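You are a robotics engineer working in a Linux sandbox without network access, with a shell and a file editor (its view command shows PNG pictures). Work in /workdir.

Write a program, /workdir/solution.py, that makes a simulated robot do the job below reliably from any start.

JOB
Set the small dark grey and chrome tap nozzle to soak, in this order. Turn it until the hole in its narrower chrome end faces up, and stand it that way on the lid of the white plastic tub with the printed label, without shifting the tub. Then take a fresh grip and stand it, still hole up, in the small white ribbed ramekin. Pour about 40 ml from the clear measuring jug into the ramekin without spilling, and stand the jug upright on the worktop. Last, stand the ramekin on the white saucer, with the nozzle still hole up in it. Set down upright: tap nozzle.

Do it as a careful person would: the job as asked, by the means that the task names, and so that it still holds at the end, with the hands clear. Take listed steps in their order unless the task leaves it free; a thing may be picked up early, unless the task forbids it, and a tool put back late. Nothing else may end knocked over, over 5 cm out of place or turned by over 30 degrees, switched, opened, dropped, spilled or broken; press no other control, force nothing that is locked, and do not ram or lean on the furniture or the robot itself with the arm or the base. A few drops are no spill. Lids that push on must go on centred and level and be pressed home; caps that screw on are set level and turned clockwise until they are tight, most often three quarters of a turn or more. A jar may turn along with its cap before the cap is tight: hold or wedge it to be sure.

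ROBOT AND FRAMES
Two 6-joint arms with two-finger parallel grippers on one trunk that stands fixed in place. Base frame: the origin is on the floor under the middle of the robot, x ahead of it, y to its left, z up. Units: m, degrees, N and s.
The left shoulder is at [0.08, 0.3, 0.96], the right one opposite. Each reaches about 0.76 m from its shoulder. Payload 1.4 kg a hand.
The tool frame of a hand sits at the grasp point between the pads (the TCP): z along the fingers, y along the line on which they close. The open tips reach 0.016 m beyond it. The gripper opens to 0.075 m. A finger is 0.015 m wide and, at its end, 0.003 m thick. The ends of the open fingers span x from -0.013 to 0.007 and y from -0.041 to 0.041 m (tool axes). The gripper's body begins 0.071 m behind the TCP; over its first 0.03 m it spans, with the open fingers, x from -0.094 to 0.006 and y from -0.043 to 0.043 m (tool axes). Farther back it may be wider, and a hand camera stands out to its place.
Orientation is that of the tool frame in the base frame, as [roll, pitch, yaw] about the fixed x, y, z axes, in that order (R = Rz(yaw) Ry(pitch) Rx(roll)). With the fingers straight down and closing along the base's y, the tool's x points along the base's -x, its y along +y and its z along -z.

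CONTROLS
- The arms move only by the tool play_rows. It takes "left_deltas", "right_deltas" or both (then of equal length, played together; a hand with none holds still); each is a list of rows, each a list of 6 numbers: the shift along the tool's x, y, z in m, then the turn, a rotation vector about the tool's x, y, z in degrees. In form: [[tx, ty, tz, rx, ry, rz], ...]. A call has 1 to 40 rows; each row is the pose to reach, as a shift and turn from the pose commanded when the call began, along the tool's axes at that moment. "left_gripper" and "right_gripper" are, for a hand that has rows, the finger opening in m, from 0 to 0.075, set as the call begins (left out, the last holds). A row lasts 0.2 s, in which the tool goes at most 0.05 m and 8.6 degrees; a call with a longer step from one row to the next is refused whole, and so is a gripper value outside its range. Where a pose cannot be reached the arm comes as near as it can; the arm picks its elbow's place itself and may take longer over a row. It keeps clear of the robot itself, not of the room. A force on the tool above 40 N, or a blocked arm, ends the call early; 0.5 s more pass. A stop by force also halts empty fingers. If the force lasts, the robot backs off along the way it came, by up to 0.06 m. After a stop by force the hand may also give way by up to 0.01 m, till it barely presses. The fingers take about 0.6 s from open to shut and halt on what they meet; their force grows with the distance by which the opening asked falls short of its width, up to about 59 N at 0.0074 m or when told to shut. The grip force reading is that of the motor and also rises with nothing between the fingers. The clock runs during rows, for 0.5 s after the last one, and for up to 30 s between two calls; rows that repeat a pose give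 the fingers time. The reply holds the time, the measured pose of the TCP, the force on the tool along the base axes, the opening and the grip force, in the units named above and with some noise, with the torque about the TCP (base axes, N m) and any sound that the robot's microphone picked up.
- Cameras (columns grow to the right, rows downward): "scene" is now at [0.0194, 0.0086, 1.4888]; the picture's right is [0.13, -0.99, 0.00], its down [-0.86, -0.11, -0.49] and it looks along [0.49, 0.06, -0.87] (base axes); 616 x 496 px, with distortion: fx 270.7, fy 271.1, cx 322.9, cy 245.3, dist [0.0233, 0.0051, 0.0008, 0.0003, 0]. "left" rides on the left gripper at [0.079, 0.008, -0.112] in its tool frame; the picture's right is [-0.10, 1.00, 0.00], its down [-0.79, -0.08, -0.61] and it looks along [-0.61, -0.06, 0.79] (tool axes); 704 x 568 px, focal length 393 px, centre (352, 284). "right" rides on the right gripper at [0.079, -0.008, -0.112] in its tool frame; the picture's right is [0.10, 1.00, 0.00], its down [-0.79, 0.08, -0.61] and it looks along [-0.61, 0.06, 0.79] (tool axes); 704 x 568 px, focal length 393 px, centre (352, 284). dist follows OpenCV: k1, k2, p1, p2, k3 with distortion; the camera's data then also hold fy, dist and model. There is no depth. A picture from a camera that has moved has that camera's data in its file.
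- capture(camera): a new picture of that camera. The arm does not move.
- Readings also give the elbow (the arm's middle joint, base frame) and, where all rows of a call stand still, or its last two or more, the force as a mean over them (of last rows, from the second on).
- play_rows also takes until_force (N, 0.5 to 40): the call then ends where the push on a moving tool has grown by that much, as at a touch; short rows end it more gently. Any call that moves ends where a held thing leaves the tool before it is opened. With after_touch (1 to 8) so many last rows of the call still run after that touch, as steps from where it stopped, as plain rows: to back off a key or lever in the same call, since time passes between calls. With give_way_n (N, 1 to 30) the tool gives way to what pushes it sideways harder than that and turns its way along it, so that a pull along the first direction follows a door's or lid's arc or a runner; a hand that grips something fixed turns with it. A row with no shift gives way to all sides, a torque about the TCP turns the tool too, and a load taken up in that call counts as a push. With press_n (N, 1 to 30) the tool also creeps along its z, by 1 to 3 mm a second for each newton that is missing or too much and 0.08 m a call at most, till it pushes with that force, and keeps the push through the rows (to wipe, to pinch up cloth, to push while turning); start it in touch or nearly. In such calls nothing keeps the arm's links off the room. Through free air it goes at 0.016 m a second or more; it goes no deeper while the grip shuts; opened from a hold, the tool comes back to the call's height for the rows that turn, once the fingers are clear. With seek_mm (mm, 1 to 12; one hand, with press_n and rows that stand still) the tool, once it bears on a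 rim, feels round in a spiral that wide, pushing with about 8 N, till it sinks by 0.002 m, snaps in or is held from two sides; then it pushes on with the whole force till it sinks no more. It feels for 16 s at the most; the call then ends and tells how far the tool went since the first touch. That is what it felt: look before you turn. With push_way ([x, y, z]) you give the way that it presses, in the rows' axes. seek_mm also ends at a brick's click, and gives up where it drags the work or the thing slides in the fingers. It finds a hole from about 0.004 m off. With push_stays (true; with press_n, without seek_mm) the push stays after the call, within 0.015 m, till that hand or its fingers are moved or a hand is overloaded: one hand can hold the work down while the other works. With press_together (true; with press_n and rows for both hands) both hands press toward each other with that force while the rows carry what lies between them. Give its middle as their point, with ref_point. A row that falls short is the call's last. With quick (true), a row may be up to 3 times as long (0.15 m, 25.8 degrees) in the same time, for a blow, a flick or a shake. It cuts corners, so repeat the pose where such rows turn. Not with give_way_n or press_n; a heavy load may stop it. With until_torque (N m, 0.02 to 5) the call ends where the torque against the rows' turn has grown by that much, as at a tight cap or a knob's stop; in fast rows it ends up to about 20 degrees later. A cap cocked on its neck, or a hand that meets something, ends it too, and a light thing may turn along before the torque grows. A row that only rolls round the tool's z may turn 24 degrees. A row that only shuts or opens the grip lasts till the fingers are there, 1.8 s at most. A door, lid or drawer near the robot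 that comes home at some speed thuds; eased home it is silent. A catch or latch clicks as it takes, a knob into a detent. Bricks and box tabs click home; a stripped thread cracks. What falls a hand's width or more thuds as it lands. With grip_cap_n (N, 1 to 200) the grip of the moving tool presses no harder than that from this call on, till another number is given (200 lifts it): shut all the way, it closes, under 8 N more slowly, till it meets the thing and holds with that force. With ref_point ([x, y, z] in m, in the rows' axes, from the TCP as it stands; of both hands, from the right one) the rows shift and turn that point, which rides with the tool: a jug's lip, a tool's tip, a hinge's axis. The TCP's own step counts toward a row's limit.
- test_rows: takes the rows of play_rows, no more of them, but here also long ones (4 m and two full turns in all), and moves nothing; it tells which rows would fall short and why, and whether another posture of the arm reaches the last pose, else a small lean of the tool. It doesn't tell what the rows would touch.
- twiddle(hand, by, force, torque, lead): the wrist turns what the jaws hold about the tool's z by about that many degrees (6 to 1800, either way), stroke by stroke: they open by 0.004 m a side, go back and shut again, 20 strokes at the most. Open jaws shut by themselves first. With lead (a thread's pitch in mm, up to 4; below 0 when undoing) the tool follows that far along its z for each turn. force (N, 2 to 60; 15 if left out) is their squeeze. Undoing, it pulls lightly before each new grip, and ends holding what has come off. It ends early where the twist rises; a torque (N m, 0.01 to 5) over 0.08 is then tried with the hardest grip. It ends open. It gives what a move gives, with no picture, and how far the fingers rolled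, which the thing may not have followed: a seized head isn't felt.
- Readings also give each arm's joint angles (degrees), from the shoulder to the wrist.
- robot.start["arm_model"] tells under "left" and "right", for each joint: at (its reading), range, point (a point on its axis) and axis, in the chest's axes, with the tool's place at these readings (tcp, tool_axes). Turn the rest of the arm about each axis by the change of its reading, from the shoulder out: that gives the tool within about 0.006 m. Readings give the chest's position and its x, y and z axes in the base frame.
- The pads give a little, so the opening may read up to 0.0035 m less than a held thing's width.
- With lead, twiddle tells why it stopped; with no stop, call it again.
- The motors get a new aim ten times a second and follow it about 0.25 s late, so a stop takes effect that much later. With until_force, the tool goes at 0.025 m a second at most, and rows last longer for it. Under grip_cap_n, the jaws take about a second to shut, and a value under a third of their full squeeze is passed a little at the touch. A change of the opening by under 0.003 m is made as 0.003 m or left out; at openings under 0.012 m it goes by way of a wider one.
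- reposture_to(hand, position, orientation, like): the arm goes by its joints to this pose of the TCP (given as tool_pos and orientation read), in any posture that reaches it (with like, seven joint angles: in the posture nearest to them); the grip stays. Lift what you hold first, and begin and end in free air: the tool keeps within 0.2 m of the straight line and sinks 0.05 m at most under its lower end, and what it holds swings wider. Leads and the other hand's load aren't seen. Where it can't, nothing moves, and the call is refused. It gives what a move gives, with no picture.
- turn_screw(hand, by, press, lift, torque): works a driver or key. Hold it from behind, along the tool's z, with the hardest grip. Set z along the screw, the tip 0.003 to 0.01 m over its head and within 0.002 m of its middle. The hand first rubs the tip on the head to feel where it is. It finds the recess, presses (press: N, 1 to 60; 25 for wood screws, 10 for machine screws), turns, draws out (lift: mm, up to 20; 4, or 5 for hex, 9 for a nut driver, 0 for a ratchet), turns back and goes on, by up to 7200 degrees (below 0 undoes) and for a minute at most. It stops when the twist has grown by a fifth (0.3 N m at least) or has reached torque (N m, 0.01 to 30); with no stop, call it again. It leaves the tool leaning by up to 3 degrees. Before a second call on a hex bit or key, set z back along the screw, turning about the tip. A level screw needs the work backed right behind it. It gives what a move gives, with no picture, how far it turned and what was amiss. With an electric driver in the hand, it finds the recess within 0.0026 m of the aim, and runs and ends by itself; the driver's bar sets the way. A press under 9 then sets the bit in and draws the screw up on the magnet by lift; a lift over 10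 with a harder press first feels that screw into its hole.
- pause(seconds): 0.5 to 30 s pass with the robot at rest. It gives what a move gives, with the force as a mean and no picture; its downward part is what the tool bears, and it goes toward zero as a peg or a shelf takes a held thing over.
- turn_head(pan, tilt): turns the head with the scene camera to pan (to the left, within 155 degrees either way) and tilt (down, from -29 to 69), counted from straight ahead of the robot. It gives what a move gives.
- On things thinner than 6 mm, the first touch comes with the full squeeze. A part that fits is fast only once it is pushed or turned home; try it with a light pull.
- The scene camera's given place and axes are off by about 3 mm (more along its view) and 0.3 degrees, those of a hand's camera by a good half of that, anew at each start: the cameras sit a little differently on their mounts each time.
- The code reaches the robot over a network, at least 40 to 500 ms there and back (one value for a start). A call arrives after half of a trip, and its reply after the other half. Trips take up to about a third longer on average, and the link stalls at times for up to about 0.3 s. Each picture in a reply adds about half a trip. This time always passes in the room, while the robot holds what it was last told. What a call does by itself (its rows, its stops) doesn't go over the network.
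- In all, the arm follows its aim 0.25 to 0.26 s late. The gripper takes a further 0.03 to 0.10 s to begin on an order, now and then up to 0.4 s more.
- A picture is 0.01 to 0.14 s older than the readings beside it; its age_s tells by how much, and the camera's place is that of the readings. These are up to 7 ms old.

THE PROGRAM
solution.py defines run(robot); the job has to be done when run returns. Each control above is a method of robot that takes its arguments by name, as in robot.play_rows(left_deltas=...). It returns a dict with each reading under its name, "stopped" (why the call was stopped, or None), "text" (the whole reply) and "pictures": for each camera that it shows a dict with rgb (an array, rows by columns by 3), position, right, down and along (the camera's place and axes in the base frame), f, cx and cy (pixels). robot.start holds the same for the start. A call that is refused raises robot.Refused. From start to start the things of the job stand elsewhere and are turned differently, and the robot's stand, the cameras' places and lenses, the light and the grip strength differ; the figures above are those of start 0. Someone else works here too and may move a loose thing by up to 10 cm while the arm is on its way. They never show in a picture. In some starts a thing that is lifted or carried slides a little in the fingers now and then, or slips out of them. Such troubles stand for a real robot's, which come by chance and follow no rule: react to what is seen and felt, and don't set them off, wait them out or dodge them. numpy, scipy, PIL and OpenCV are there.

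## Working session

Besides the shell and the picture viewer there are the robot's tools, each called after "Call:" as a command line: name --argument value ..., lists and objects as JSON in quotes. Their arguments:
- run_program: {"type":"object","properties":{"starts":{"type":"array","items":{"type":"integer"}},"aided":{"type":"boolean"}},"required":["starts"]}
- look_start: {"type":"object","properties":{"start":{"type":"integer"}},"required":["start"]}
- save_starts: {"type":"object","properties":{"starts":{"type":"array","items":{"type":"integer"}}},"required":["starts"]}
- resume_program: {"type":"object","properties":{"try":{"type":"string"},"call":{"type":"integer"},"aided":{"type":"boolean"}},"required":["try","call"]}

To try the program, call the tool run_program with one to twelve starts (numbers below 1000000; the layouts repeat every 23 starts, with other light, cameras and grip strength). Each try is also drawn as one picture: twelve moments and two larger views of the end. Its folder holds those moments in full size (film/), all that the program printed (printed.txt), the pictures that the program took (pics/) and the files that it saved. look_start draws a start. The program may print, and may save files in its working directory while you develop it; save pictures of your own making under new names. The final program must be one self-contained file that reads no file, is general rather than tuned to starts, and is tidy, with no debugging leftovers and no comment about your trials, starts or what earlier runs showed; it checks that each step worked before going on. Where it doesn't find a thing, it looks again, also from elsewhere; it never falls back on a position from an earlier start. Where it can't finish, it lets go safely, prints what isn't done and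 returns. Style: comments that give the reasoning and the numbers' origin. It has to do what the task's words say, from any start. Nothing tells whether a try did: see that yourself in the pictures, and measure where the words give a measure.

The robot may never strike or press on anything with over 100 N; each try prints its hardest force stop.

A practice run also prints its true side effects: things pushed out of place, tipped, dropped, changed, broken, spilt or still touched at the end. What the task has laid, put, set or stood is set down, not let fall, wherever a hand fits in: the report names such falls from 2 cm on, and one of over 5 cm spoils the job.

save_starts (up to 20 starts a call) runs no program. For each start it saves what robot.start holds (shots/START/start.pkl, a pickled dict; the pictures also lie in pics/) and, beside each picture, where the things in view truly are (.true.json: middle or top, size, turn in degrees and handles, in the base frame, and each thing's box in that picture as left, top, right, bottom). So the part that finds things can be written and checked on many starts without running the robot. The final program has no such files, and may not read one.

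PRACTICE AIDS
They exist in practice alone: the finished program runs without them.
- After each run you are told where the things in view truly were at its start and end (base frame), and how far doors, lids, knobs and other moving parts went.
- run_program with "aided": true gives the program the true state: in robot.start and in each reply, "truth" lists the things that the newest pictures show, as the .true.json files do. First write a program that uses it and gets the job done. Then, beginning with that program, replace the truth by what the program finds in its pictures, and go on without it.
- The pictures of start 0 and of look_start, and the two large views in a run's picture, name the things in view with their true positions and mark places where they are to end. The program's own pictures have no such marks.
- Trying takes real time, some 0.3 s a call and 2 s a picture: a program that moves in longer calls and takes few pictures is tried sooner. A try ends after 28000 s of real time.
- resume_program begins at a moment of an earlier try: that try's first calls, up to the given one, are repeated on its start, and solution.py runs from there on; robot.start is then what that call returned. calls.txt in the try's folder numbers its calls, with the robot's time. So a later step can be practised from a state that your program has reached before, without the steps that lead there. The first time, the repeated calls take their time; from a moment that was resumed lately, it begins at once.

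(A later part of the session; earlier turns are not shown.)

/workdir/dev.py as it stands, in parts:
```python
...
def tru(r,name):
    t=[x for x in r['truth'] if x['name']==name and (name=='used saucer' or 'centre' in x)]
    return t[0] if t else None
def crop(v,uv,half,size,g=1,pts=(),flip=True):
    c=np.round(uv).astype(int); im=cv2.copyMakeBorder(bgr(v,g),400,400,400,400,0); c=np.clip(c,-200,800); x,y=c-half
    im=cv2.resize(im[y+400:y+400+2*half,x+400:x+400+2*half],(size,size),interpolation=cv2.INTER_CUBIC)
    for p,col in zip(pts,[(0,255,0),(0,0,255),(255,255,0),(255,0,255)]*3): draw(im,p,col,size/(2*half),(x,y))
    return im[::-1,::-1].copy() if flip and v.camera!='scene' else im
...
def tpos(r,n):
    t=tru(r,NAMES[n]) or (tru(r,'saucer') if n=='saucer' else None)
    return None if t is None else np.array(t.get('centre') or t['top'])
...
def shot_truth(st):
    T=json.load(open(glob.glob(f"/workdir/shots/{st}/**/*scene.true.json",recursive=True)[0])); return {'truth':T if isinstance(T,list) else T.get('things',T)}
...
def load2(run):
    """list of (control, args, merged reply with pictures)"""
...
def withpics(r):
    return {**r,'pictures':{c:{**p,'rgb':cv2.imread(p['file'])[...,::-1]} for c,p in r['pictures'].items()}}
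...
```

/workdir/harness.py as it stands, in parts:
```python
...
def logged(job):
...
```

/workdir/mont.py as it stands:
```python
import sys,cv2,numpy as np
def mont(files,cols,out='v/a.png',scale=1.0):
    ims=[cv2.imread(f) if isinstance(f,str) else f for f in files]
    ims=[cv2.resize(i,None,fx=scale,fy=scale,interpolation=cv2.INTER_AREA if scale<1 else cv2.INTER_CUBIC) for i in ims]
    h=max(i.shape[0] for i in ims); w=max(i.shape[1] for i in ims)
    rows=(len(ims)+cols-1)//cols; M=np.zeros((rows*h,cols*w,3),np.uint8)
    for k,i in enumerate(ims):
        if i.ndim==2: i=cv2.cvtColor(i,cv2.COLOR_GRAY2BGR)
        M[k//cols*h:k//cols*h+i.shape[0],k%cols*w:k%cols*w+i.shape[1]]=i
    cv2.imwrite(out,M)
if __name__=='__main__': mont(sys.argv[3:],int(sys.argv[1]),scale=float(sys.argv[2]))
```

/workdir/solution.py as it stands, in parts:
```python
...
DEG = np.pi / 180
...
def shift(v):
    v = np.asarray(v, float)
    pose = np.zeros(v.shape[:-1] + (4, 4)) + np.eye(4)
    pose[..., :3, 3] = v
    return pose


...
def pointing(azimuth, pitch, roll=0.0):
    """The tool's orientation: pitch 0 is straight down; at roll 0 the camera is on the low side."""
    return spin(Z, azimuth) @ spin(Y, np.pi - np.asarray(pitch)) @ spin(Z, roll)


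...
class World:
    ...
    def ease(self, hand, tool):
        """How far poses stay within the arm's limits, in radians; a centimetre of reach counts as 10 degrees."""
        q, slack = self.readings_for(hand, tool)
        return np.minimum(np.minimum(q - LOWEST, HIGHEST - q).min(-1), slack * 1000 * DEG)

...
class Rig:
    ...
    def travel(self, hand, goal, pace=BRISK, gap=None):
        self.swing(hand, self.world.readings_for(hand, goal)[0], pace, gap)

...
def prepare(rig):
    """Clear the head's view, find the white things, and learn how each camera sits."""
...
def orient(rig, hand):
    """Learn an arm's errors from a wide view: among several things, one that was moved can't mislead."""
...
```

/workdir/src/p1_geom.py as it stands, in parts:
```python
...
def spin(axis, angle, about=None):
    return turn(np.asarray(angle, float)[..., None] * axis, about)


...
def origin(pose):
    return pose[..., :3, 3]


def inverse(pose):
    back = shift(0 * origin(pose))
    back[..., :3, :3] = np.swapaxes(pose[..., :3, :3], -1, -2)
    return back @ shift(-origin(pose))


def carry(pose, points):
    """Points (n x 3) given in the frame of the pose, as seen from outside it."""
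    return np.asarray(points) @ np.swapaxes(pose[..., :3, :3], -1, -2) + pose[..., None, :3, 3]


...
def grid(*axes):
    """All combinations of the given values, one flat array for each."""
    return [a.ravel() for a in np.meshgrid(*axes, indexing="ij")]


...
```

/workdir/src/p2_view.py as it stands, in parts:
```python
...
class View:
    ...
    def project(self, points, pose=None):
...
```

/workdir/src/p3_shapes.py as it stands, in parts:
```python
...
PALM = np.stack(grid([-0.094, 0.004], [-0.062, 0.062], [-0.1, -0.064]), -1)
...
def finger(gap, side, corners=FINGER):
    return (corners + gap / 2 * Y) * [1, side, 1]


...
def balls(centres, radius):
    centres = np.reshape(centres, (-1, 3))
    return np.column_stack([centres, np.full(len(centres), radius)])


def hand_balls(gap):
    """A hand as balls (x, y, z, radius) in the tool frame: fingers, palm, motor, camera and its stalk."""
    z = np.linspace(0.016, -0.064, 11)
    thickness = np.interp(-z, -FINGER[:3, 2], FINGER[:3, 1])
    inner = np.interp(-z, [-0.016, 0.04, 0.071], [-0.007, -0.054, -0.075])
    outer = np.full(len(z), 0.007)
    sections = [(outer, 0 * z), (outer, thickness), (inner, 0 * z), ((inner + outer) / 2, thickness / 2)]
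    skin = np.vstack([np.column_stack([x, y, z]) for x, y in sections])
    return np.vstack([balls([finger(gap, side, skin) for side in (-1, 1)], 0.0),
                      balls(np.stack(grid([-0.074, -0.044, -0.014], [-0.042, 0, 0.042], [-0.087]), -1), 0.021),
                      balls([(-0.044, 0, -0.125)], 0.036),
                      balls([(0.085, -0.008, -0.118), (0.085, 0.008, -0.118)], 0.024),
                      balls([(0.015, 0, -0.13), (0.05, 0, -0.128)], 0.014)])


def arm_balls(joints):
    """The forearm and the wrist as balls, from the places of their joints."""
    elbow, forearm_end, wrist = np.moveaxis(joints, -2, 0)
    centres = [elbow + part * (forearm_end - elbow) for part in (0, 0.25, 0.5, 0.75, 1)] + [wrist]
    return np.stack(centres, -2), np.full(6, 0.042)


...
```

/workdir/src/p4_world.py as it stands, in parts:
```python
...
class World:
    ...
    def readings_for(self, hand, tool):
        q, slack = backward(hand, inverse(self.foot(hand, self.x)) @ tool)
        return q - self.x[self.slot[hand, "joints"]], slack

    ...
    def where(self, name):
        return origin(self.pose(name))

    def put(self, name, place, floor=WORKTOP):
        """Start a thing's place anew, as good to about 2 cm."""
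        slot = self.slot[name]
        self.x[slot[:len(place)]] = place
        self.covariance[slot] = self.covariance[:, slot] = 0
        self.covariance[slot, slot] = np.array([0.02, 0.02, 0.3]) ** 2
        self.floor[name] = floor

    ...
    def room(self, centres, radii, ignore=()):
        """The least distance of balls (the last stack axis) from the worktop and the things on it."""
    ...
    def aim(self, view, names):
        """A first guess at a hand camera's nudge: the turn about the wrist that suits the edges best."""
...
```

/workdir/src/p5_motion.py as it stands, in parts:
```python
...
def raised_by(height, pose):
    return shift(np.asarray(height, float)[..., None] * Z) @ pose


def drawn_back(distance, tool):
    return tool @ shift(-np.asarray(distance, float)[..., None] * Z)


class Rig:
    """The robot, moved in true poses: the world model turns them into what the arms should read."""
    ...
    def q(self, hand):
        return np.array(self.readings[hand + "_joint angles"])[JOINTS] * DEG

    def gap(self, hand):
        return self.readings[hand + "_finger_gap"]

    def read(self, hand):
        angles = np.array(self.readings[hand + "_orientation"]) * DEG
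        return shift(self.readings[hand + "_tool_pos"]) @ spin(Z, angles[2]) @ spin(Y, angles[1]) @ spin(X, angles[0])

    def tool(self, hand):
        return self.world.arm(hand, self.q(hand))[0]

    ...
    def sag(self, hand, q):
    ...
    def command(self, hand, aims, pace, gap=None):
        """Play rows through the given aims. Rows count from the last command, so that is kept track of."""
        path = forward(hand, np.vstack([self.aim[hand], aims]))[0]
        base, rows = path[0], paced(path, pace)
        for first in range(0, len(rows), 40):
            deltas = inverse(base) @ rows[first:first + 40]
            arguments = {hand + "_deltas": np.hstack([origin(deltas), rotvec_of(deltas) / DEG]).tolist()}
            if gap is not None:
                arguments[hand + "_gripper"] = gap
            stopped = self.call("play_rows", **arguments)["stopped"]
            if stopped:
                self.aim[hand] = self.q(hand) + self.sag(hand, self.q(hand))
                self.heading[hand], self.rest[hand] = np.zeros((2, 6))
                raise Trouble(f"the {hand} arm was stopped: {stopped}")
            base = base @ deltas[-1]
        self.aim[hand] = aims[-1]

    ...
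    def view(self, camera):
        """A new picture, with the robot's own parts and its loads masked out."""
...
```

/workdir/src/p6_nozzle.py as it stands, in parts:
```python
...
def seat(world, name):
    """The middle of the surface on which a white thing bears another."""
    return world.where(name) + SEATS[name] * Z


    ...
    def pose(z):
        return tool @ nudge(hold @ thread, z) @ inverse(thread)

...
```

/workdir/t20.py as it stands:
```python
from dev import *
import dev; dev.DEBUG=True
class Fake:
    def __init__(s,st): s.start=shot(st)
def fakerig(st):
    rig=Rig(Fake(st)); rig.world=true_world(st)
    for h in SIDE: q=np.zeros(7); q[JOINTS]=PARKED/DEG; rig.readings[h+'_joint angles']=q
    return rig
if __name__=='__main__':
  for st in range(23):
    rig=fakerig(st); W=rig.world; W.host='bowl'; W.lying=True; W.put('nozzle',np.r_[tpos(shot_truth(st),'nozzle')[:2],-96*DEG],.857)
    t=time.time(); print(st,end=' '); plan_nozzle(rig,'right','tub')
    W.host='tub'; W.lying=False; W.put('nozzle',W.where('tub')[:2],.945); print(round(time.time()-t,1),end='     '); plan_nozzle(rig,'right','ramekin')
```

View /workdir/v/a.png

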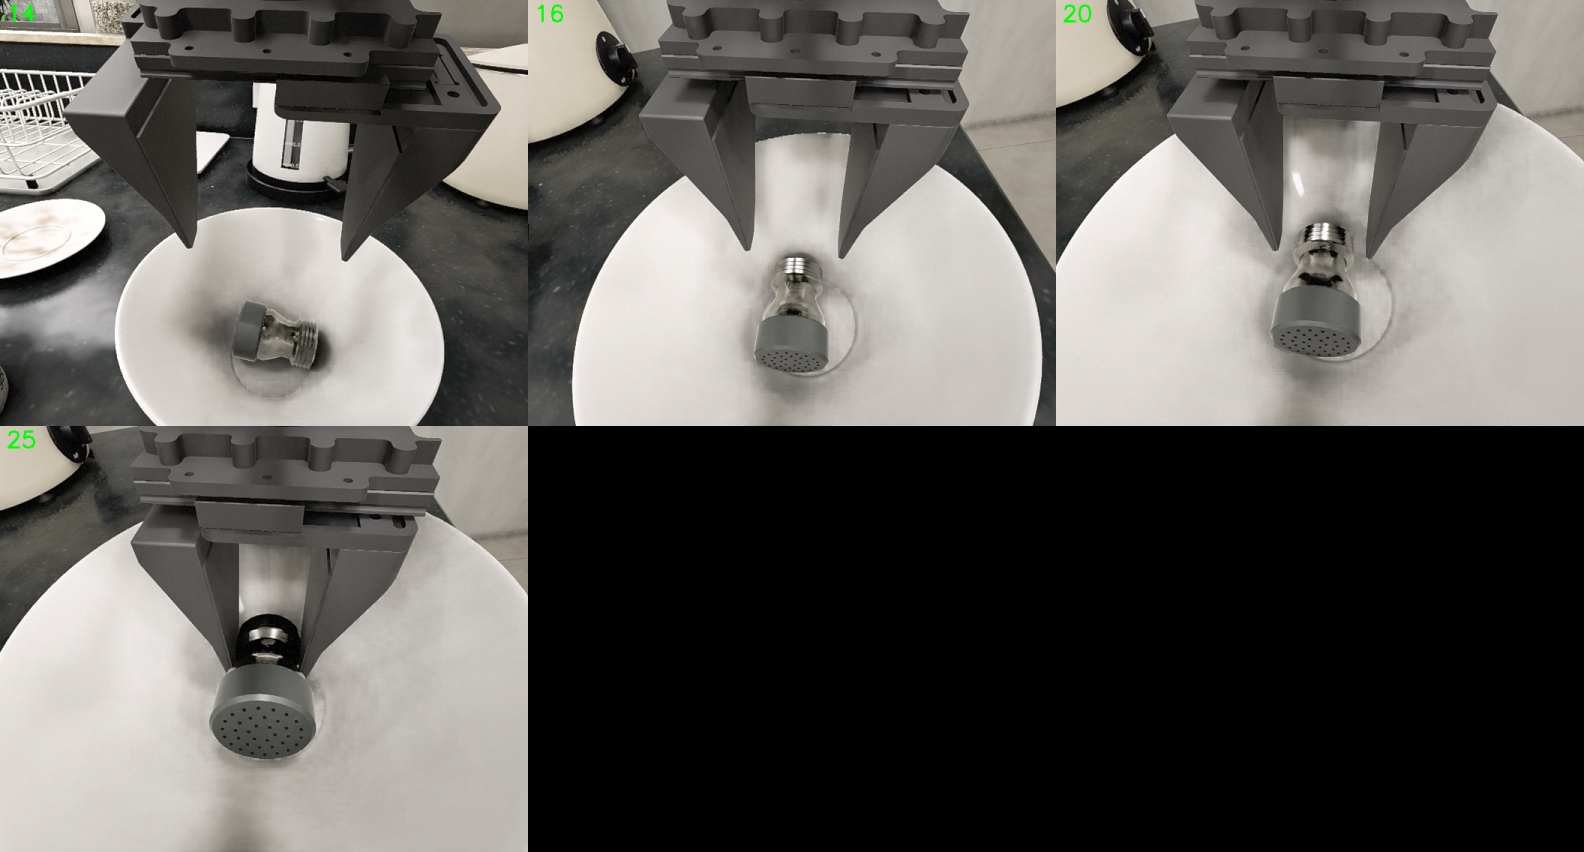

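```bash
cd /workdir && cat >> dev.py <<'EOF'

class FakeRobot:
    def __init__(s,start): s.start=start
def rig_at(L,i):
    """rig with the state just before call i+1, and the readings of call i"""
    rig=Rig(FakeRobot(withpics(L[0][2]))); st=pickle.loads(L[min(i+1,len(L)-1)][2]['state'])
    rig.world.__dict__.update(st.pop('world')); rig.__dict__.update(st); rig.readings=dict(L[i][2]); return rig
def view_at(L,i,rig=None):
    rig=rig or rig_at(L,i-1); r=withpics(L[i][2]); rig.robot.capture=lambda camera:r; return rig,rig.view(list(r['pictures'])[0])
EOF
cat > t22.py <<'EOF'
from dev import *
for run,idx in (('008_start0',(19,21,22)),('008_start21',range(17,25))):
    L,_=load2(run)
    for i in idx:
        rig=rig_at(L,i); W=rig.world; T=rig.tool('right'); B=hand_balls(.044); P=carry(T,B[:,:3])-W.where('bowl')
        rr=W.room(carry(T,B[:,:3])[:,None],B[:,3:],['nozzle']); k=rr.argsort()[:3]
        print(i,origin(T)-W.where('bowl'),T[:3,2],tru(L[i][2],'tap nozzle')['tilt'],rr[k],B[k,:3].round(3).tolist())
L,_=load2('007_start6'); print([(i,list(r['pictures'])) for i,(n,k,r) in enumerate(L) if n=='capture'])
EOF
python3 t22.py; ls runs/008_start0/film runs/008_start21/film
```

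```text
19 [-0.     -0.0159  0.054 ] [ 0.16   -0.0107 -0.9871] 95 [0.0158 0.017  0.0172] [[-0.054, -0.022, -0.04], [-0.059, -0.022, -0.048], [-0.047, -0.022, -0.032]]
21 [ 0.002  -0.016   0.0442] [ 0.1684 -0.0093 -0.9857] 98 [0.01   0.0106 0.0117] [[-0.059, -0.022, -0.048], [-0.054, -0.022, -0.04], [-0.065, -0.022, -0.056]]
22 [ 0.003  -0.0164  0.0334] [ 0.1665 -0.0108 -0.986 ] 105 [0.0042 0.0042 0.0045] [[-0.065, -0.022, -0.056], [-0.007, 0.022, 0.016], [-0.059, -0.022, -0.048]]
17 [ 0.0009 -0.0154  0.0545] [ 0.1046 -0.0072 -0.9945] 95 [0.0186 0.0192 0.0192] [[-0.054, -0.022, -0.04], [-0.047, -0.022, -0.032], [-0.059, -0.022, -0.048]]
18 [ 0.0001 -0.0174  0.0547] [ 0.1062 -0.009  -0.9943] 95 [0.017  0.0175 0.018 ] [[-0.054, -0.022, -0.04], [-0.047, -0.022, -0.032], [-0.059, -0.022, -0.048]]
19 [ 0.0014 -0.0186  0.0393] [ 0.1132 -0.0153 -0.9935] 100 [0.0078 0.0078 0.0081] [[-0.054, -0.022, -0.04], [-0.007, 0.022, 0.016], [-0.059, -0.022, -0.048]]
20 [ 0.0035 -0.017   0.0354] [ 0.1079 -0.0092 -0.9941] 102 [0.005  0.0071 0.0071] [[-0.007, 0.022, 0.016], [-0.065, -0.022, -0.056], [0.0, 0.023, 0.016]]
21 [ 0.0034 -0.0178  0.0346] [ 0.1079 -0.0094 -0.9941] 103 [0.0036 0.0057 0.0063] [[-0.007, 0.022, 0.016], [0.0, 0.023, 0.016], [-0.059, -0.022, -0.048]]
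22 [ 0.0039 -0.018   0.0329] [ 0.1162 -0.0071 -0.9932] 106 [0.0028 0.0045 0.005 ] [[-0.007, 0.022, 0.016], [-0.065, -0.022, -0.056], [-0.059, -0.022, -0.048]]
23 [ 0.0014 -0.0143  0.0322] [ 0.0968  0.006  -0.9953] 104 [0.0042 0.0063 0.0064] [[-0.007, 0.022, 0.016], [-0.059, -0.022, -0.048], [-0.065, -0.022, -0.056]]
24 [-0.0001 -0.0134  0.0297] [ 0.0844  0.0125 -0.9964] 105 [0.0036 0.0042 0.0045] [[-0.007, 0.022, 0.016], [-0.007, -0.022, 0.016], [-0.059, -0.022, -0.048]]
[(6, ['scene']), (7, ['left']), (8, ['right']), (10, ['left']), (12, ['left']), (18, ['left']), (21, ['left']), (23, ['left']), (25, ['right']), (27, ['right']), (31, ['left']), (32, ['scene']), (37, ['left']), (38, ['scene']), (39, ['right']), (42, ['right']), (43, ['left']), (46, ['right']), (49, ['right']), (50, ['left']), (53, ['right']), (56, ['right']), (57, ['left']), (60, ['right']), (63, ['right']), (64, ['left']), (67, ['right']), (70, ['right']), (71, ['left']), (74, ['right']), (76, ['right'])]
runs/008_start0/film:
00_0s.png
01_7s.png
02_15s.png
03_17s.png
04_27s.png
05_35s.png
06_35s.png
07_43s.png
08_48s.png
09_55s.png
10_60s.png
11_64s.png

runs/008_start21/film:
00_0s.png
01_14s.png
02_23s.png
03_37s.png
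04_49s.png
05_67s.png
06_73s.png
07_84s.png
08_99s.png
09_117s.png
10_131s.png
11_143s.png
```

View /workdir/runs/008_start0/film.png

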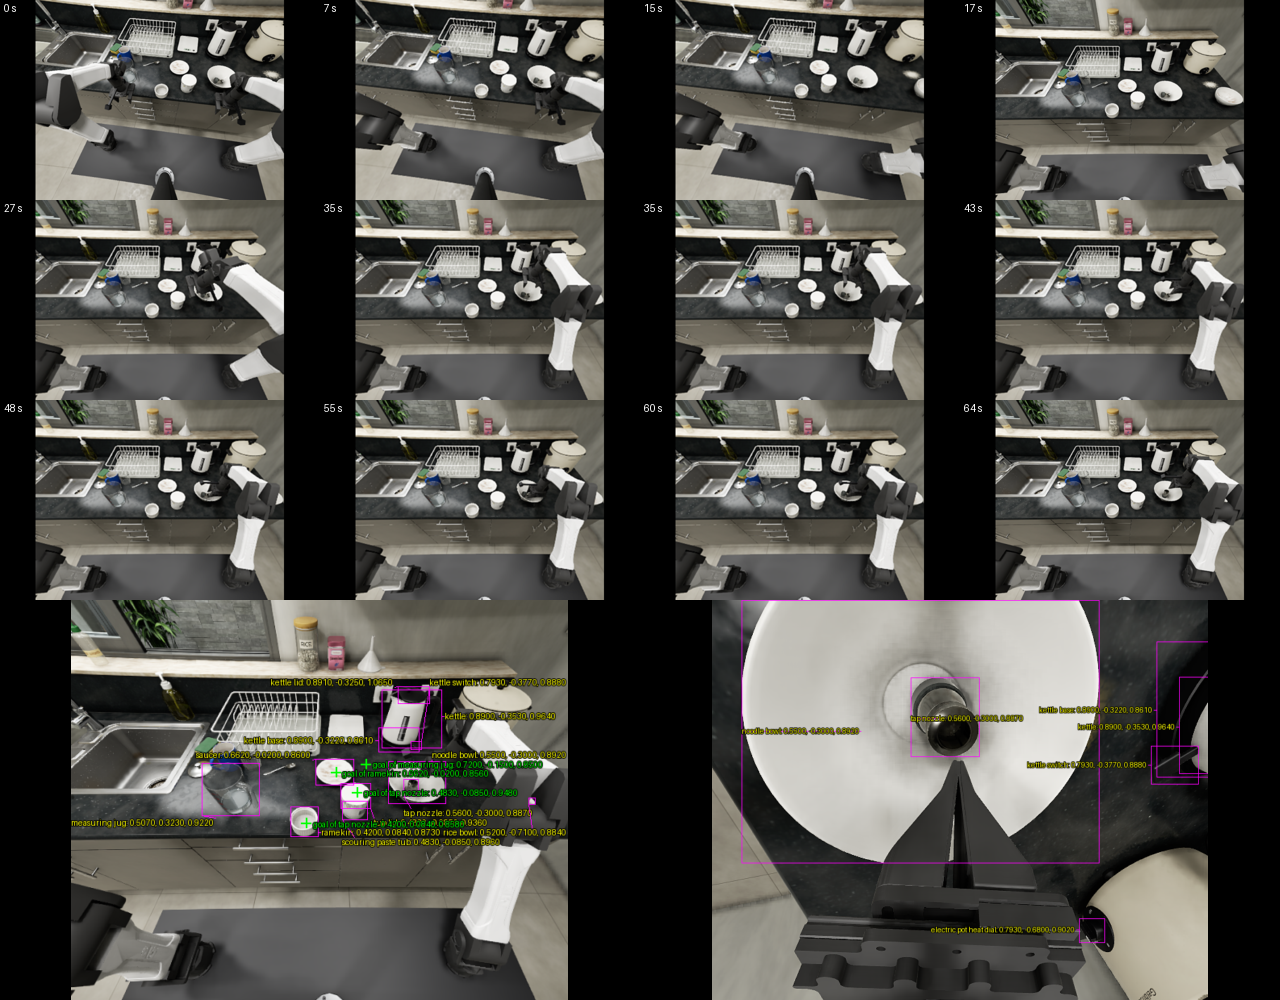

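```bash
cd /workdir && cat > e6.py <<'EOF'
def job(L):
    rig=Rig(L); prepare(rig); W=rig.world
    orient(rig,'right'); orient(rig,'left')
    C=np.array([.42,-.05,1.1])
    cam=shift(C+[0,0,.04])@pointing(-60*DEG,70*DEG)@shift(-origin(W.mounts['left'])-.33*np.array([-.3,0,.954]))
    rig.travel('left',cam)
    for az,p,r in ((30,30,0),(30,30,90),(30,30,-90),(30,30,45),(30,30,-45),(30,80,0),(60,80,90)):
        try:
            g=shift(C)@pointing(az*DEG,p*DEG,r*DEG); print(az,p,r,W.ease('right',g)/DEG); rig.travel('right',g,gap=.044); rig.view('left')
        except Trouble as t: print(t)
run=logged(job)
EOF
cat src/p*.py harness.py e6.py > solution.py
```

```text
(no output)
```

Call:
run_program --starts '[0]' --aided true

```text
start 0: the program ran to its end; ended at 76 s after 27 calls; force stops 0; side effects: none; picture: runs/009_start0/film.png
truly, at the start (base frame, m): tap nozzle middle [0.555, -0.302, 0.876], turned 159.0 degrees; tub lid middle [0.483, -0.085, 0.936], turned 131.0 degrees; ramekin top [0.42, 0.084, 0.858], turned -98.0 degrees; measuring jug middle [0.507, 0.323, 0.922], turned -115.0 degrees; ramekin middle [0.42, 0.084, 0.873], turned -98.0 degrees; right worktop top [0.72, -0.15, 0.85], turned -90.0 degrees; used saucer top [0.662, -0.02, 0.856], turned -91.0 degrees; noodle bowl middle [0.55, -0.3, 0.892], turned -90.0 degrees; scouring paste tub middle [0.483, -0.085, 0.896], turned 131.0 degrees; top drawer middle [0.674, 0.25, 0.734], slid to 0.0 (shut 0.0, open 0.575); teaspoon middle [0.685, 0.205, 0.857], turned -68.0 degrees; tumbler middle [0.715, 0.325, 0.896], turned -90.0 degrees; mug middle [0.695, 0.42, 0.897], turned 145.0 degrees; left food cupboard door middle [0.429, -0.251, 0.486], turned to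 0.0 degrees (shut 0.0, open 108.0)
truly, at the end (base frame, m): tap nozzle middle [0.555, -0.302, 0.876], turned 159.0 degrees; tub lid middle [0.483, -0.085, 0.936], turned 131.0 degrees; ramekin top [0.42, 0.084, 0.858], turned -98.0 degrees; measuring jug middle [0.507, 0.323, 0.922], turned -115.0 degrees; ramekin middle [0.42, 0.084, 0.873], turned -98.0 degrees; right worktop top [0.72, -0.15, 0.85], turned -90.0 degrees; used saucer top [0.662, -0.02, 0.856], turned -91.0 degrees; scouring paste tub middle [0.483, -0.085, 0.896], turned 131.0 degrees; saucer middle [0.662, -0.02, 0.86], turned -91.0 degrees; noodle bowl middle [0.55, -0.3, 0.892], turned -90.0 degrees; teaspoon middle [0.685, 0.205, 0.857], turned -68.0 degrees
truly, parts that move: top drawer slides from 0 (shut) to 575 (open) mm: 0 at the start, 0 to 0 on the way, 0 at the end; left food cupboard door turns from 0 (shut) to 108 (open) degrees: 0 at the start, 0 to 0 on the way, 0 at the end
13 30 30 0 8.06832495599798
15 30 30 90 20.16445314499811
17 30 30 -90 18.773381194933627
19 30 30 45 12.919150475615359
21 30 30 -45 11.516882532609067
23 30 80 0 50.970974257787255
25 60 80 90 37.42986923145111
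```

```bash
cd /workdir && cat > t23.py <<'EOF'
from dev import *
L,_=load2('009_start0'); ims=[]
for i in (15,17,19,21,23,25):
    rig,v=view_at(L,i); T=rig.tool('right'); B=hand_balls(rig.gap('right')); c=origin(T@shift([-.02,0,-.06]))
    print(i,(inverse(T)@v.pose)[:3,3])
    ims.append(crop(v,v.project(c[None])[0],150,600,.5,[v.project(carry(T,B[B[:,3]==0,:3])),v.project(carry(T,PALM)),v.project(carry(T,B[B[:,3]>0,:3]))]))
mont(ims,3)
EOF
python3 t23.py
```

```text
15 [-0.0245  0.333  -0.0443]
17 [ 0.3321  0.0237 -0.0483]
19 [-0.3336 -0.024  -0.0449]
21 [ 0.218   0.2531 -0.0444]
23 [-0.2535  0.2184 -0.0435]
25 [-0.0506  0.3343 -0.0148]
```

View /workdir/v/a.png

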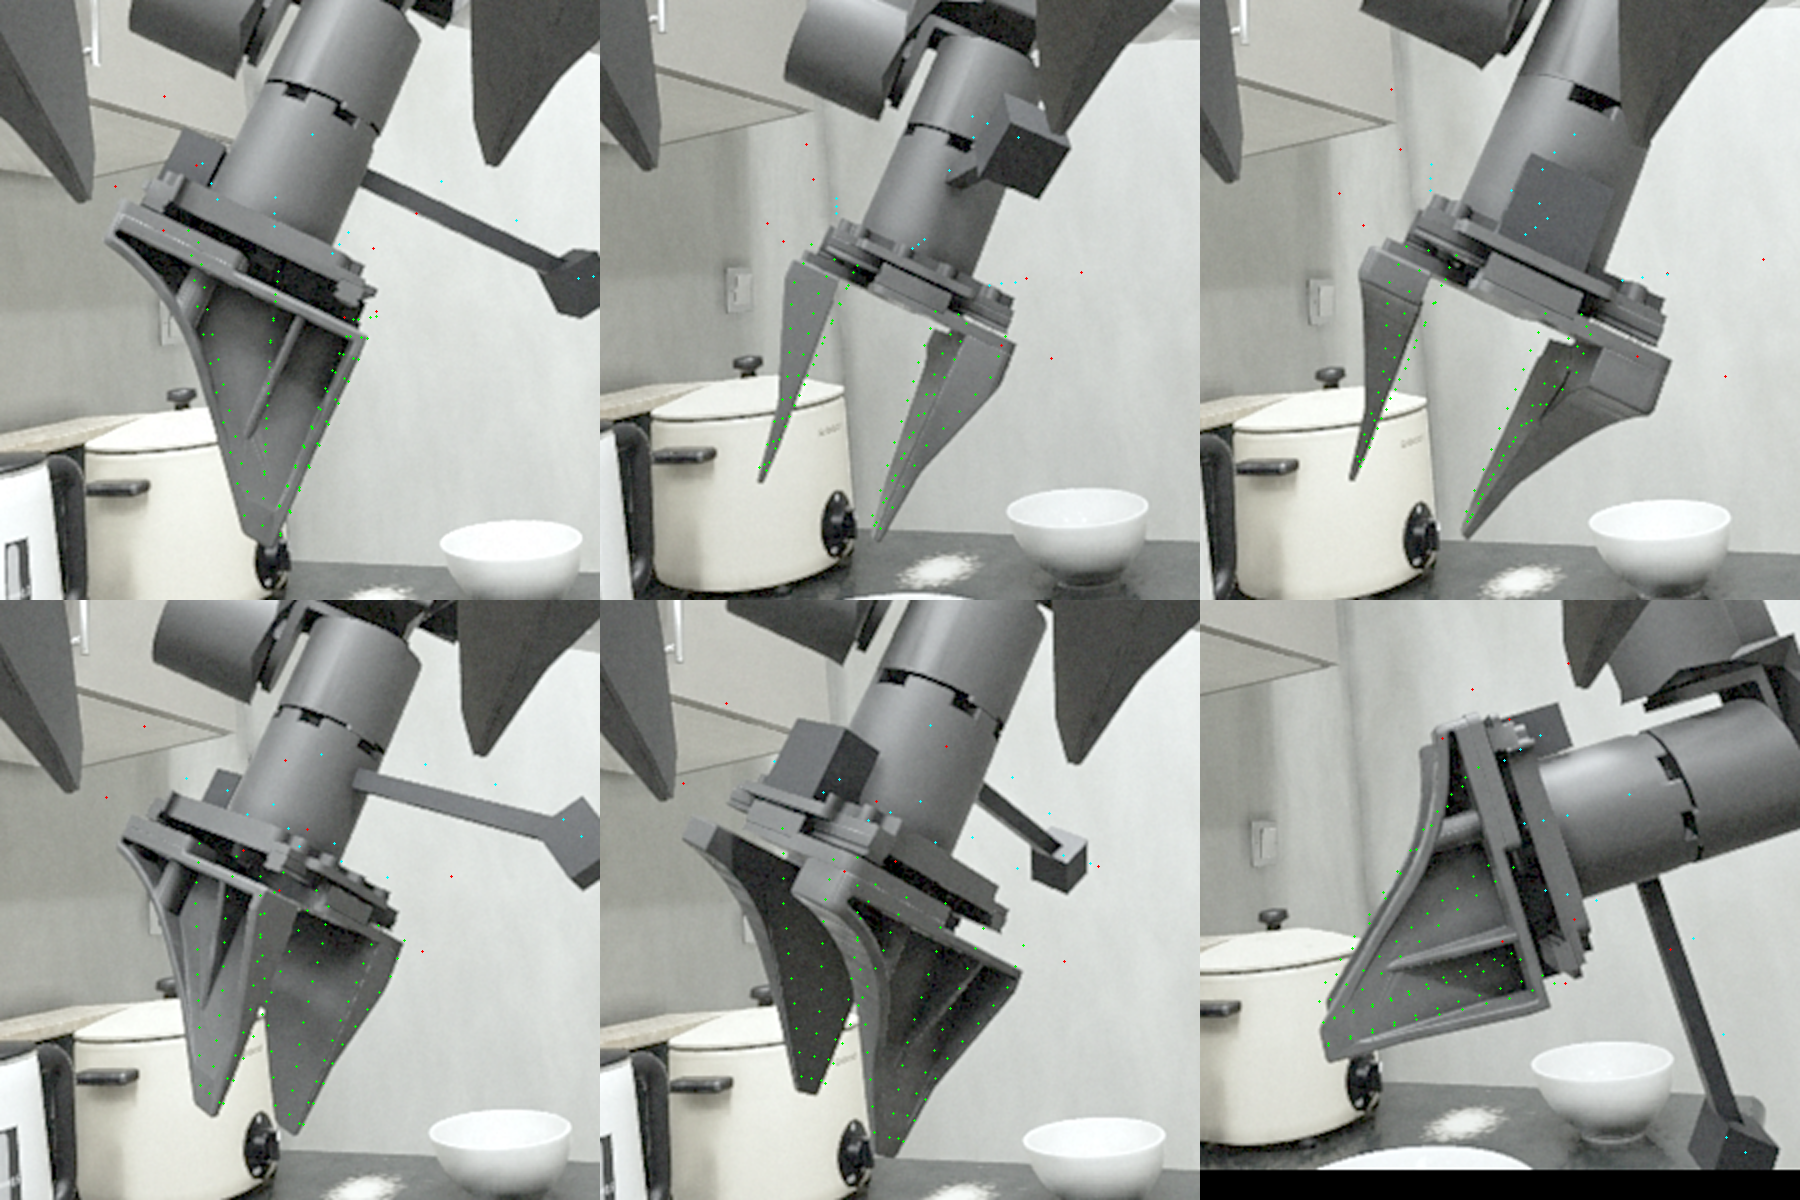

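```bash
cd /workdir && python3 - <<'EOF'
p='/workdir/src/p3_shapes.py'; s=open(p).read()
a=s.index('def hand_balls'); b=s.index('def arm_balls')
s=s[:a]+'''def hand_balls(gap):
    """A hand as balls (x, y, z, radius) in the tool frame: fingers, palm, motor, camera and its stalk."""
    z = np.linspace(0.016, -0.064, 11)
    thickness = np.interp(-z, [-0.016, 0.047, 0.064], [0.003, 0.02, 0.022])
    back = np.linspace(-0.006, -0.094, 11)  # the hollow back of a finger counts as filled
    front = np.full(len(z), 0.007)
    sections = [(front, 0 * z), (front, thickness), (back, 0 * z), (back, thickness), ((back + front) / 2, thickness)]
    skin = np.vstack([np.column_stack([x, y, z]) for x, y in sections])
    return np.vstack([balls([finger(gap, side, skin) for side in (-1, 1)], 0.0),
                      balls(np.stack(grid([-0.078, -0.044, -0.01], [-0.028, 0, 0.028], [-0.087]), -1), 0.018),
                      balls([(-0.044, 0, -0.125)], 0.034), balls([(-0.083, 0, -0.113)], 0.018),
                      balls([(0.086, -0.008, -0.118), (0.086, 0.008, -0.118)], 0.018),
                      balls([(x, 0, -0.121) for x in (0.0, 0.02, 0.04, 0.06)], 0.008)])


'''+s[b:]
open(p,'w').write(s)
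p='/workdir/src/p5_motion.py'; s=open(p).read()
s=s.replace("self.aim[hand] = self.q(hand) + self.sag(hand, self.q(hand))\n","self.aim[hand] = self.q(hand)  # a stop makes the measured pose the command\n")
open(p,'w').write(s)
EOF
cat > t21.py <<'EOF'
from t20 import *
for st in (0,21,7,16,1,4):
    rig=fakerig(st); W=rig.world; W.host='bowl'; W.lying=True; W.put('nozzle',np.r_[tpos(shot_truth(st),'nozzle')[:2],-96*DEG],.857); h='right'
    print(st)
    for H,x0,gap,dep,ps,fl in ((.011,-.002,.052,.008,(85,90,95),0),(.0495,.003,.044,.009,(45,55,65,75,85),np.pi)):
      for p in ps:
        g=lambda ar,p:shift(H*Z)@pointing(ar,p+0*ar,fl)@shift([x0,0,-dep])
        ar=np.arange(0,37,6)*DEG; G=g(ar,p*DEG); w=drawn_back([0,.025,.05],(W.pose('nozzle')@G)[:,None])
        e=W.ease(h,w).min(-1)/DEG; r=rig.room(h,W.readings_for(h,w)[0],gap,None,['nozzle']).min(-1)*1e3
        sides=np.arange(-180,180,5)*DEG; P=shift(seat(W,'tub'))@spin(Z,sides)@g(np.zeros(1),p*DEG)
        ee=np.minimum(W.ease(h,P),W.ease(h,raised_by(.04,P)))/DEG; rr=rig.room(h,W.readings_for(h,P)[0],gap,None,['nozzle','tub'])*1e3; k=np.minimum(ee,rr).argmax()
        print('  ',H,p,e.round(),r.round(),'stand',round(sides[k]/DEG),ee[k].round(),rr[k].round(),(W.readings_for(h,P[k])[0]/DEG).round())
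EOF
python3 t21.py
```

```text
0
   0.011 85 [-8. 13. 26. 27. 27. 26. 25.] [ -7.  -7. -10. -11. -16. -17. -16.] stand 5 31.0 15.0 [ 38.  14. 139. -57. 123.   3.]
   0.011 90 [-12.  12.  26.  26.  25.  24.  24.] [ -3.  -4.  -6. -10. -11. -16. -16.] stand 20 17.0 4.0 [ 31.  16. 145. -71. 101.  -0.]
   0.011 95 [-13.  11.  24.  24.  23.  22.  22.] [  1.   3.  -3.  -5.  -9. -13. -16.] stand -30 -4.0 -7.0 [ 48.  40. 118. -92. 167. -23.]
   0.0495 45 [-22.  -6.   7.   7.   7.   7.   8.] [-13. -16. -15. -17. -20. -20. -22.] stand 90 15.0 48.0 [  8.  33.  74.  64.  46. 102.]
   0.0495 55 [-17.   4.  15.  16.  16.  17.  18.] [ -6.  -8. -11. -14. -20. -18. -21.] stand 90 17.0 29.0 [  6.  34.  81.  57.  36. 101.]
   0.0495 65 [-15.   9.  22.  23.  23.  24.  25.] [ -4.  -4.  -3.  -8. -12. -17. -21.] stand -40 20.0 53.0 [ 49.  39.  78.  60. 155. -93.]
   0.0495 75 [-13.  11.  25.  28.  29.  30.  30.] [ -5.  -4.  -2.  -4.  -5. -11. -16.] stand -40 13.0 42.0 [ 49.  41.  82.  54. 165. -93.]
   0.0495 85 [-12.  11.  25.  34.  34.  35.  36.] [ -5.  -3.  -3.  -4.  -4.  -5. -12.] stand -40 3.0 31.0 [  49.   42.   88.   38.  175. -101.]
21
   0.011 85 [ 1. 14. 26. 37. 41. 40. 40.] [ -7.  -7. -10. -11. -16. -17. -16.] stand -20 19.0 15.0 [ 49.  -4. 156. -49. 158.  13.]
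   0.011 90 [ 3. 16. 27. 38. 39. 38. 37.] [ -3.  -4.  -6. -10. -11. -16. -16.] stand -10 9.0 4.0 [ 46.  -1. 166. -75. 146.  -0.]
   0.011 95 [ 4. 17. 28. 38. 37. 36. 35.] [  1.   3.  -3.  -5.  -9. -13. -16.] stand 25 -6.0 -7.0 [ 17.   1. 178. -94.  82.   1.]
   0.0495 45 [-33. -30. -14. -16. -19. -21. -22.] [-13. -16. -15. -17. -20. -20. -22.] stand 80 21.0 66.0 [ -6.   5. 113.  58.  45.  96.]
   0.0495 55 [-27. -10.  -4.  -5.  -6.  -6.  -7.] [ -6.  -8. -11. -14. -20. -18. -21.] stand 80 25.0 55.0 [ -8.   7. 117.  54.  35.  93.]
   0.0495 65 [-16.   2.   5.   5.   5.   5.   5.] [ -4.  -4.  -3.  -8. -12. -17. -21.] stand -40 23.0 71.0 [ 52.  13. 117.  54. 155. -85.]
   0.0495 75 [-5.  9. 12. 12. 13. 13. 14.] [ -5.  -4.  -2.  -4.  -5. -11. -16.] stand 85 14.0 38.0 [-11.  22. 114.  64.  16.  69.]
   0.0495 85 [ 2. 15. 19. 19. 19. 20. 21.] [ -5.  -3.  -3.  -4.  -4.  -5. -12.] stand -40 4.0 48.0 [ 53.  26. 117.  63. 174. -63.]
7
   0.011 85 [-23.  -0.  18.  31.  39.  38.  37.] [ -5.  -7. -10. -11. -16. -17. -16.] stand 55 30.0 15.0 [ -3.  14. 137. -52.  32.  -8.]
   0.011 90 [-21.   3.  20.  33.  37.  36.  35.] [ -2.  -4.  -6. -10. -11. -16. -16.] stand -20 18.0 4.0 [ 35.  18. 142. -70. 145.  -0.]
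   0.011 95 [-18.   4.  21.  34.  35.  34.  34.] [  1.   3.  -3.  -5.  -9. -13. -16.] stand -20 2.0 -7.0 [ 35.  24. 143. -86. 145.  -7.]
   0.0495 45 [-65. -43. -22. -14. -13. -14. -14.] [-24. -18. -15. -17. -20. -20. -22.] stand 80 15.0 49.0 [-4. 28. 83. 64. 45. 98.]
   0.0495 55 [-51. -26. -15.  -0.  -1.  -1.  -0.] [-17. -11. -11. -14. -20. -18. -21.] stand 80 21.0 31.0 [-6. 29. 88. 58. 35. 96.]
   0.0495 65 [-39. -15.   5.   8.   8.   9.  10.] [ -9.  -4.  -3.  -8. -12. -17. -21.] stand -50 23.0 47.0 [ 39.  32.  90.  57. 155. -92.]
   0.0495 75 [-28.  -8.  14.  15.  15.  16.  17.] [ -4.  -4.  -2.  -4.  -5. -11. -16.] stand -50 13.0 29.0 [ 40.  35.  93.  52. 165. -91.]
   0.0495 85 [-19.   2.  19.  21.  21.  22.  23.] [ -5.  -3.  -3.  -4.  -4.  -5. -12.] stand -50 3.0 14.0 [ 40.  37.  97.  41. 175. -95.]
16
   0.011 85 [-0. 16. 16. 15. 14. 14. 14.] [ -7.  -7. -10. -11. -16. -17. -16.] stand 0 36.0 15.0 [ 50.  19. 131. -52. 140.   6.]
   0.011 90 [-8. 13. 14. 13. 12. 12. 11.] [ -3.  -4.  -6. -10. -11. -16. -16.] stand 25 18.0 4.0 [ 40.  17. 143. -70. 105.  -0.]
   0.011 95 [-12.   9.  12.  11.  10.   9.   9.] [  1.   3.  -3.  -5.  -9. -13. -16.] stand -5 7.0 -7.0 [ 53.  30. 131. -81. 147.  -8.]
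   0.0495 45 [ 7. 21. 26. 27. 28. 29. 30.] [-13. -16. -15. -17. -20. -20. -22.] stand 95 12.0 47.0 [ 16.  32.  76.  61.  46. 106.]
   0.0495 55 [ 7. 22. 32. 33. 33. 34. 35.] [ -6.  -8. -11. -14. -20. -18. -21.] stand -30 19.0 100.0 [ 55.  36.  76.  60. 145. -99.]
   0.0495 65 [ 5. 21. 34. 37. 38. 39. 39.] [ -4.  -4.  -3.  -8. -12. -17. -21.] stand -30 18.0 92.0 [  56.   37.   81.   52.  155. -100.]
   0.0495 75 [-1. 17. 31. 42. 43. 43. 43.] [ -5.  -4.  -2.  -4.  -5. -11. -16.] stand -30 13.0 75.0 [  56.   38.   87.   41.  165. -104.]
   0.0495 85 [-10.  12.  26.  38.  47.  48.  48.] [ -5.  -3.  -3.  -4.  -4.  -5. -12.] stand -35 3.0 57.0 [ 56.  52.  70.  70. 175. -77.]
1
   0.011 85 [-8. 13. 26. 27. 27. 26. 25.] [ -7.  -7. -10. -11. -16. -17. -16.] stand -30 20.0 15.0 [ 39.  31. 110. -37. 158.  13.]
   0.011 90 [-12.  12.  26.  26.  25.  24.  24.] [ -3.  -4.  -6. -10. -11. -16. -16.] stand -5 23.0 4.0 [ 33.  26. 129. -65. 128.  -0.]
   0.011 95 [-13.  11.  24.  24.  23.  22.  22.] [  1.   3.  -3.  -5.  -9. -13. -16.] stand 25 10.0 -7.0 [ 19.  26. 137. -78.  84.   1.]
   0.0495 45 [-22.  -6.   7.   7.   7.   7.   8.] [-13. -16. -15. -17. -20. -20. -22.] stand -40 11.0 86.0 [  38.   41.   62.   65.  134. -107.]
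   0.0495 55 [-17.   4.  15.  16.  16.  17.  18.] [ -6.  -8. -11. -14. -20. -18. -21.] stand 85 16.0 27.0 [  2.  44.  64.  62.  36. 102.]
   0.0495 65 [-15.   9.  22.  23.  23.  24.  25.] [ -4.  -4.  -3.  -8. -12. -17. -21.] stand -45 18.0 47.0 [  41.   46.   66.   59.  155. -100.]
   0.0495 75 [-13.  11.  25.  28.  29.  30.  30.] [ -5.  -4.  -2.  -4.  -5. -11. -16.] stand -45 13.0 29.0 [  41.   47.   73.   47.  165. -104.]
   0.0495 85 [-12.  11.  25.  34.  34.  35.  36.] [ -5.  -3.  -3.  -4.  -4.  -5. -12.] stand -50 -0.0 14.0 [ 41.  63.  50.  80. 175. -77.]
4
   0.011 85 [-8. 13. 26. 27. 27. 26. 25.] [ -7.  -7. -10. -11. -16. -17. -16.] stand 25 26.0 15.0 [ 35.   7. 149. -61. 100.   1.]
   0.011 90 [-12.  12.  26.  26.  25.  24.  24.] [ -3.  -4.  -6. -10. -11. -16. -16.] stand 10 16.0 4.0 [ 44.  14. 148. -72. 124.  -0.]
   0.011 95 [-13.  11.  24.  24.  23.  22.  22.] [  1.   3.  -3.  -5.  -9. -13. -16.] stand 0 3.0 -7.0 [ 48.  23. 144. -85. 138.  -6.]
   0.0495 45 [-22.  -6.   7.   7.   7.   7.   8.] [-13. -16. -15. -17. -20. -20. -22.] stand 95 16.0 59.0 [11. 28. 82. 63. 45. 99.]
   0.0495 55 [-17.   4.  15.  16.  16.  17.  18.] [ -6.  -8. -11. -14. -20. -18. -21.] stand 95 21.0 46.0 [ 9. 29. 87. 58. 35. 97.]
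   0.0495 65 [-15.   9.  22.  23.  23.  24.  25.] [ -4.  -4.  -3.  -8. -12. -17. -21.] stand -35 22.0 93.0 [ 54.  34.  87.  58. 155. -92.]
   0.0495 75 [-13.  11.  25.  28.  29.  30.  30.] [ -5.  -4.  -2.  -4.  -5. -11. -16.] stand 100 13.0 16.0 [ 7. 41. 83. 66. 15. 80.]
   0.0495 85 [-12.  11.  25.  34.  34.  35.  36.] [ -5.  -3.  -3.  -4.  -4.  -5. -12.] stand -35 3.0 57.0 [ 55.  38.  95.  42. 175. -95.]
```

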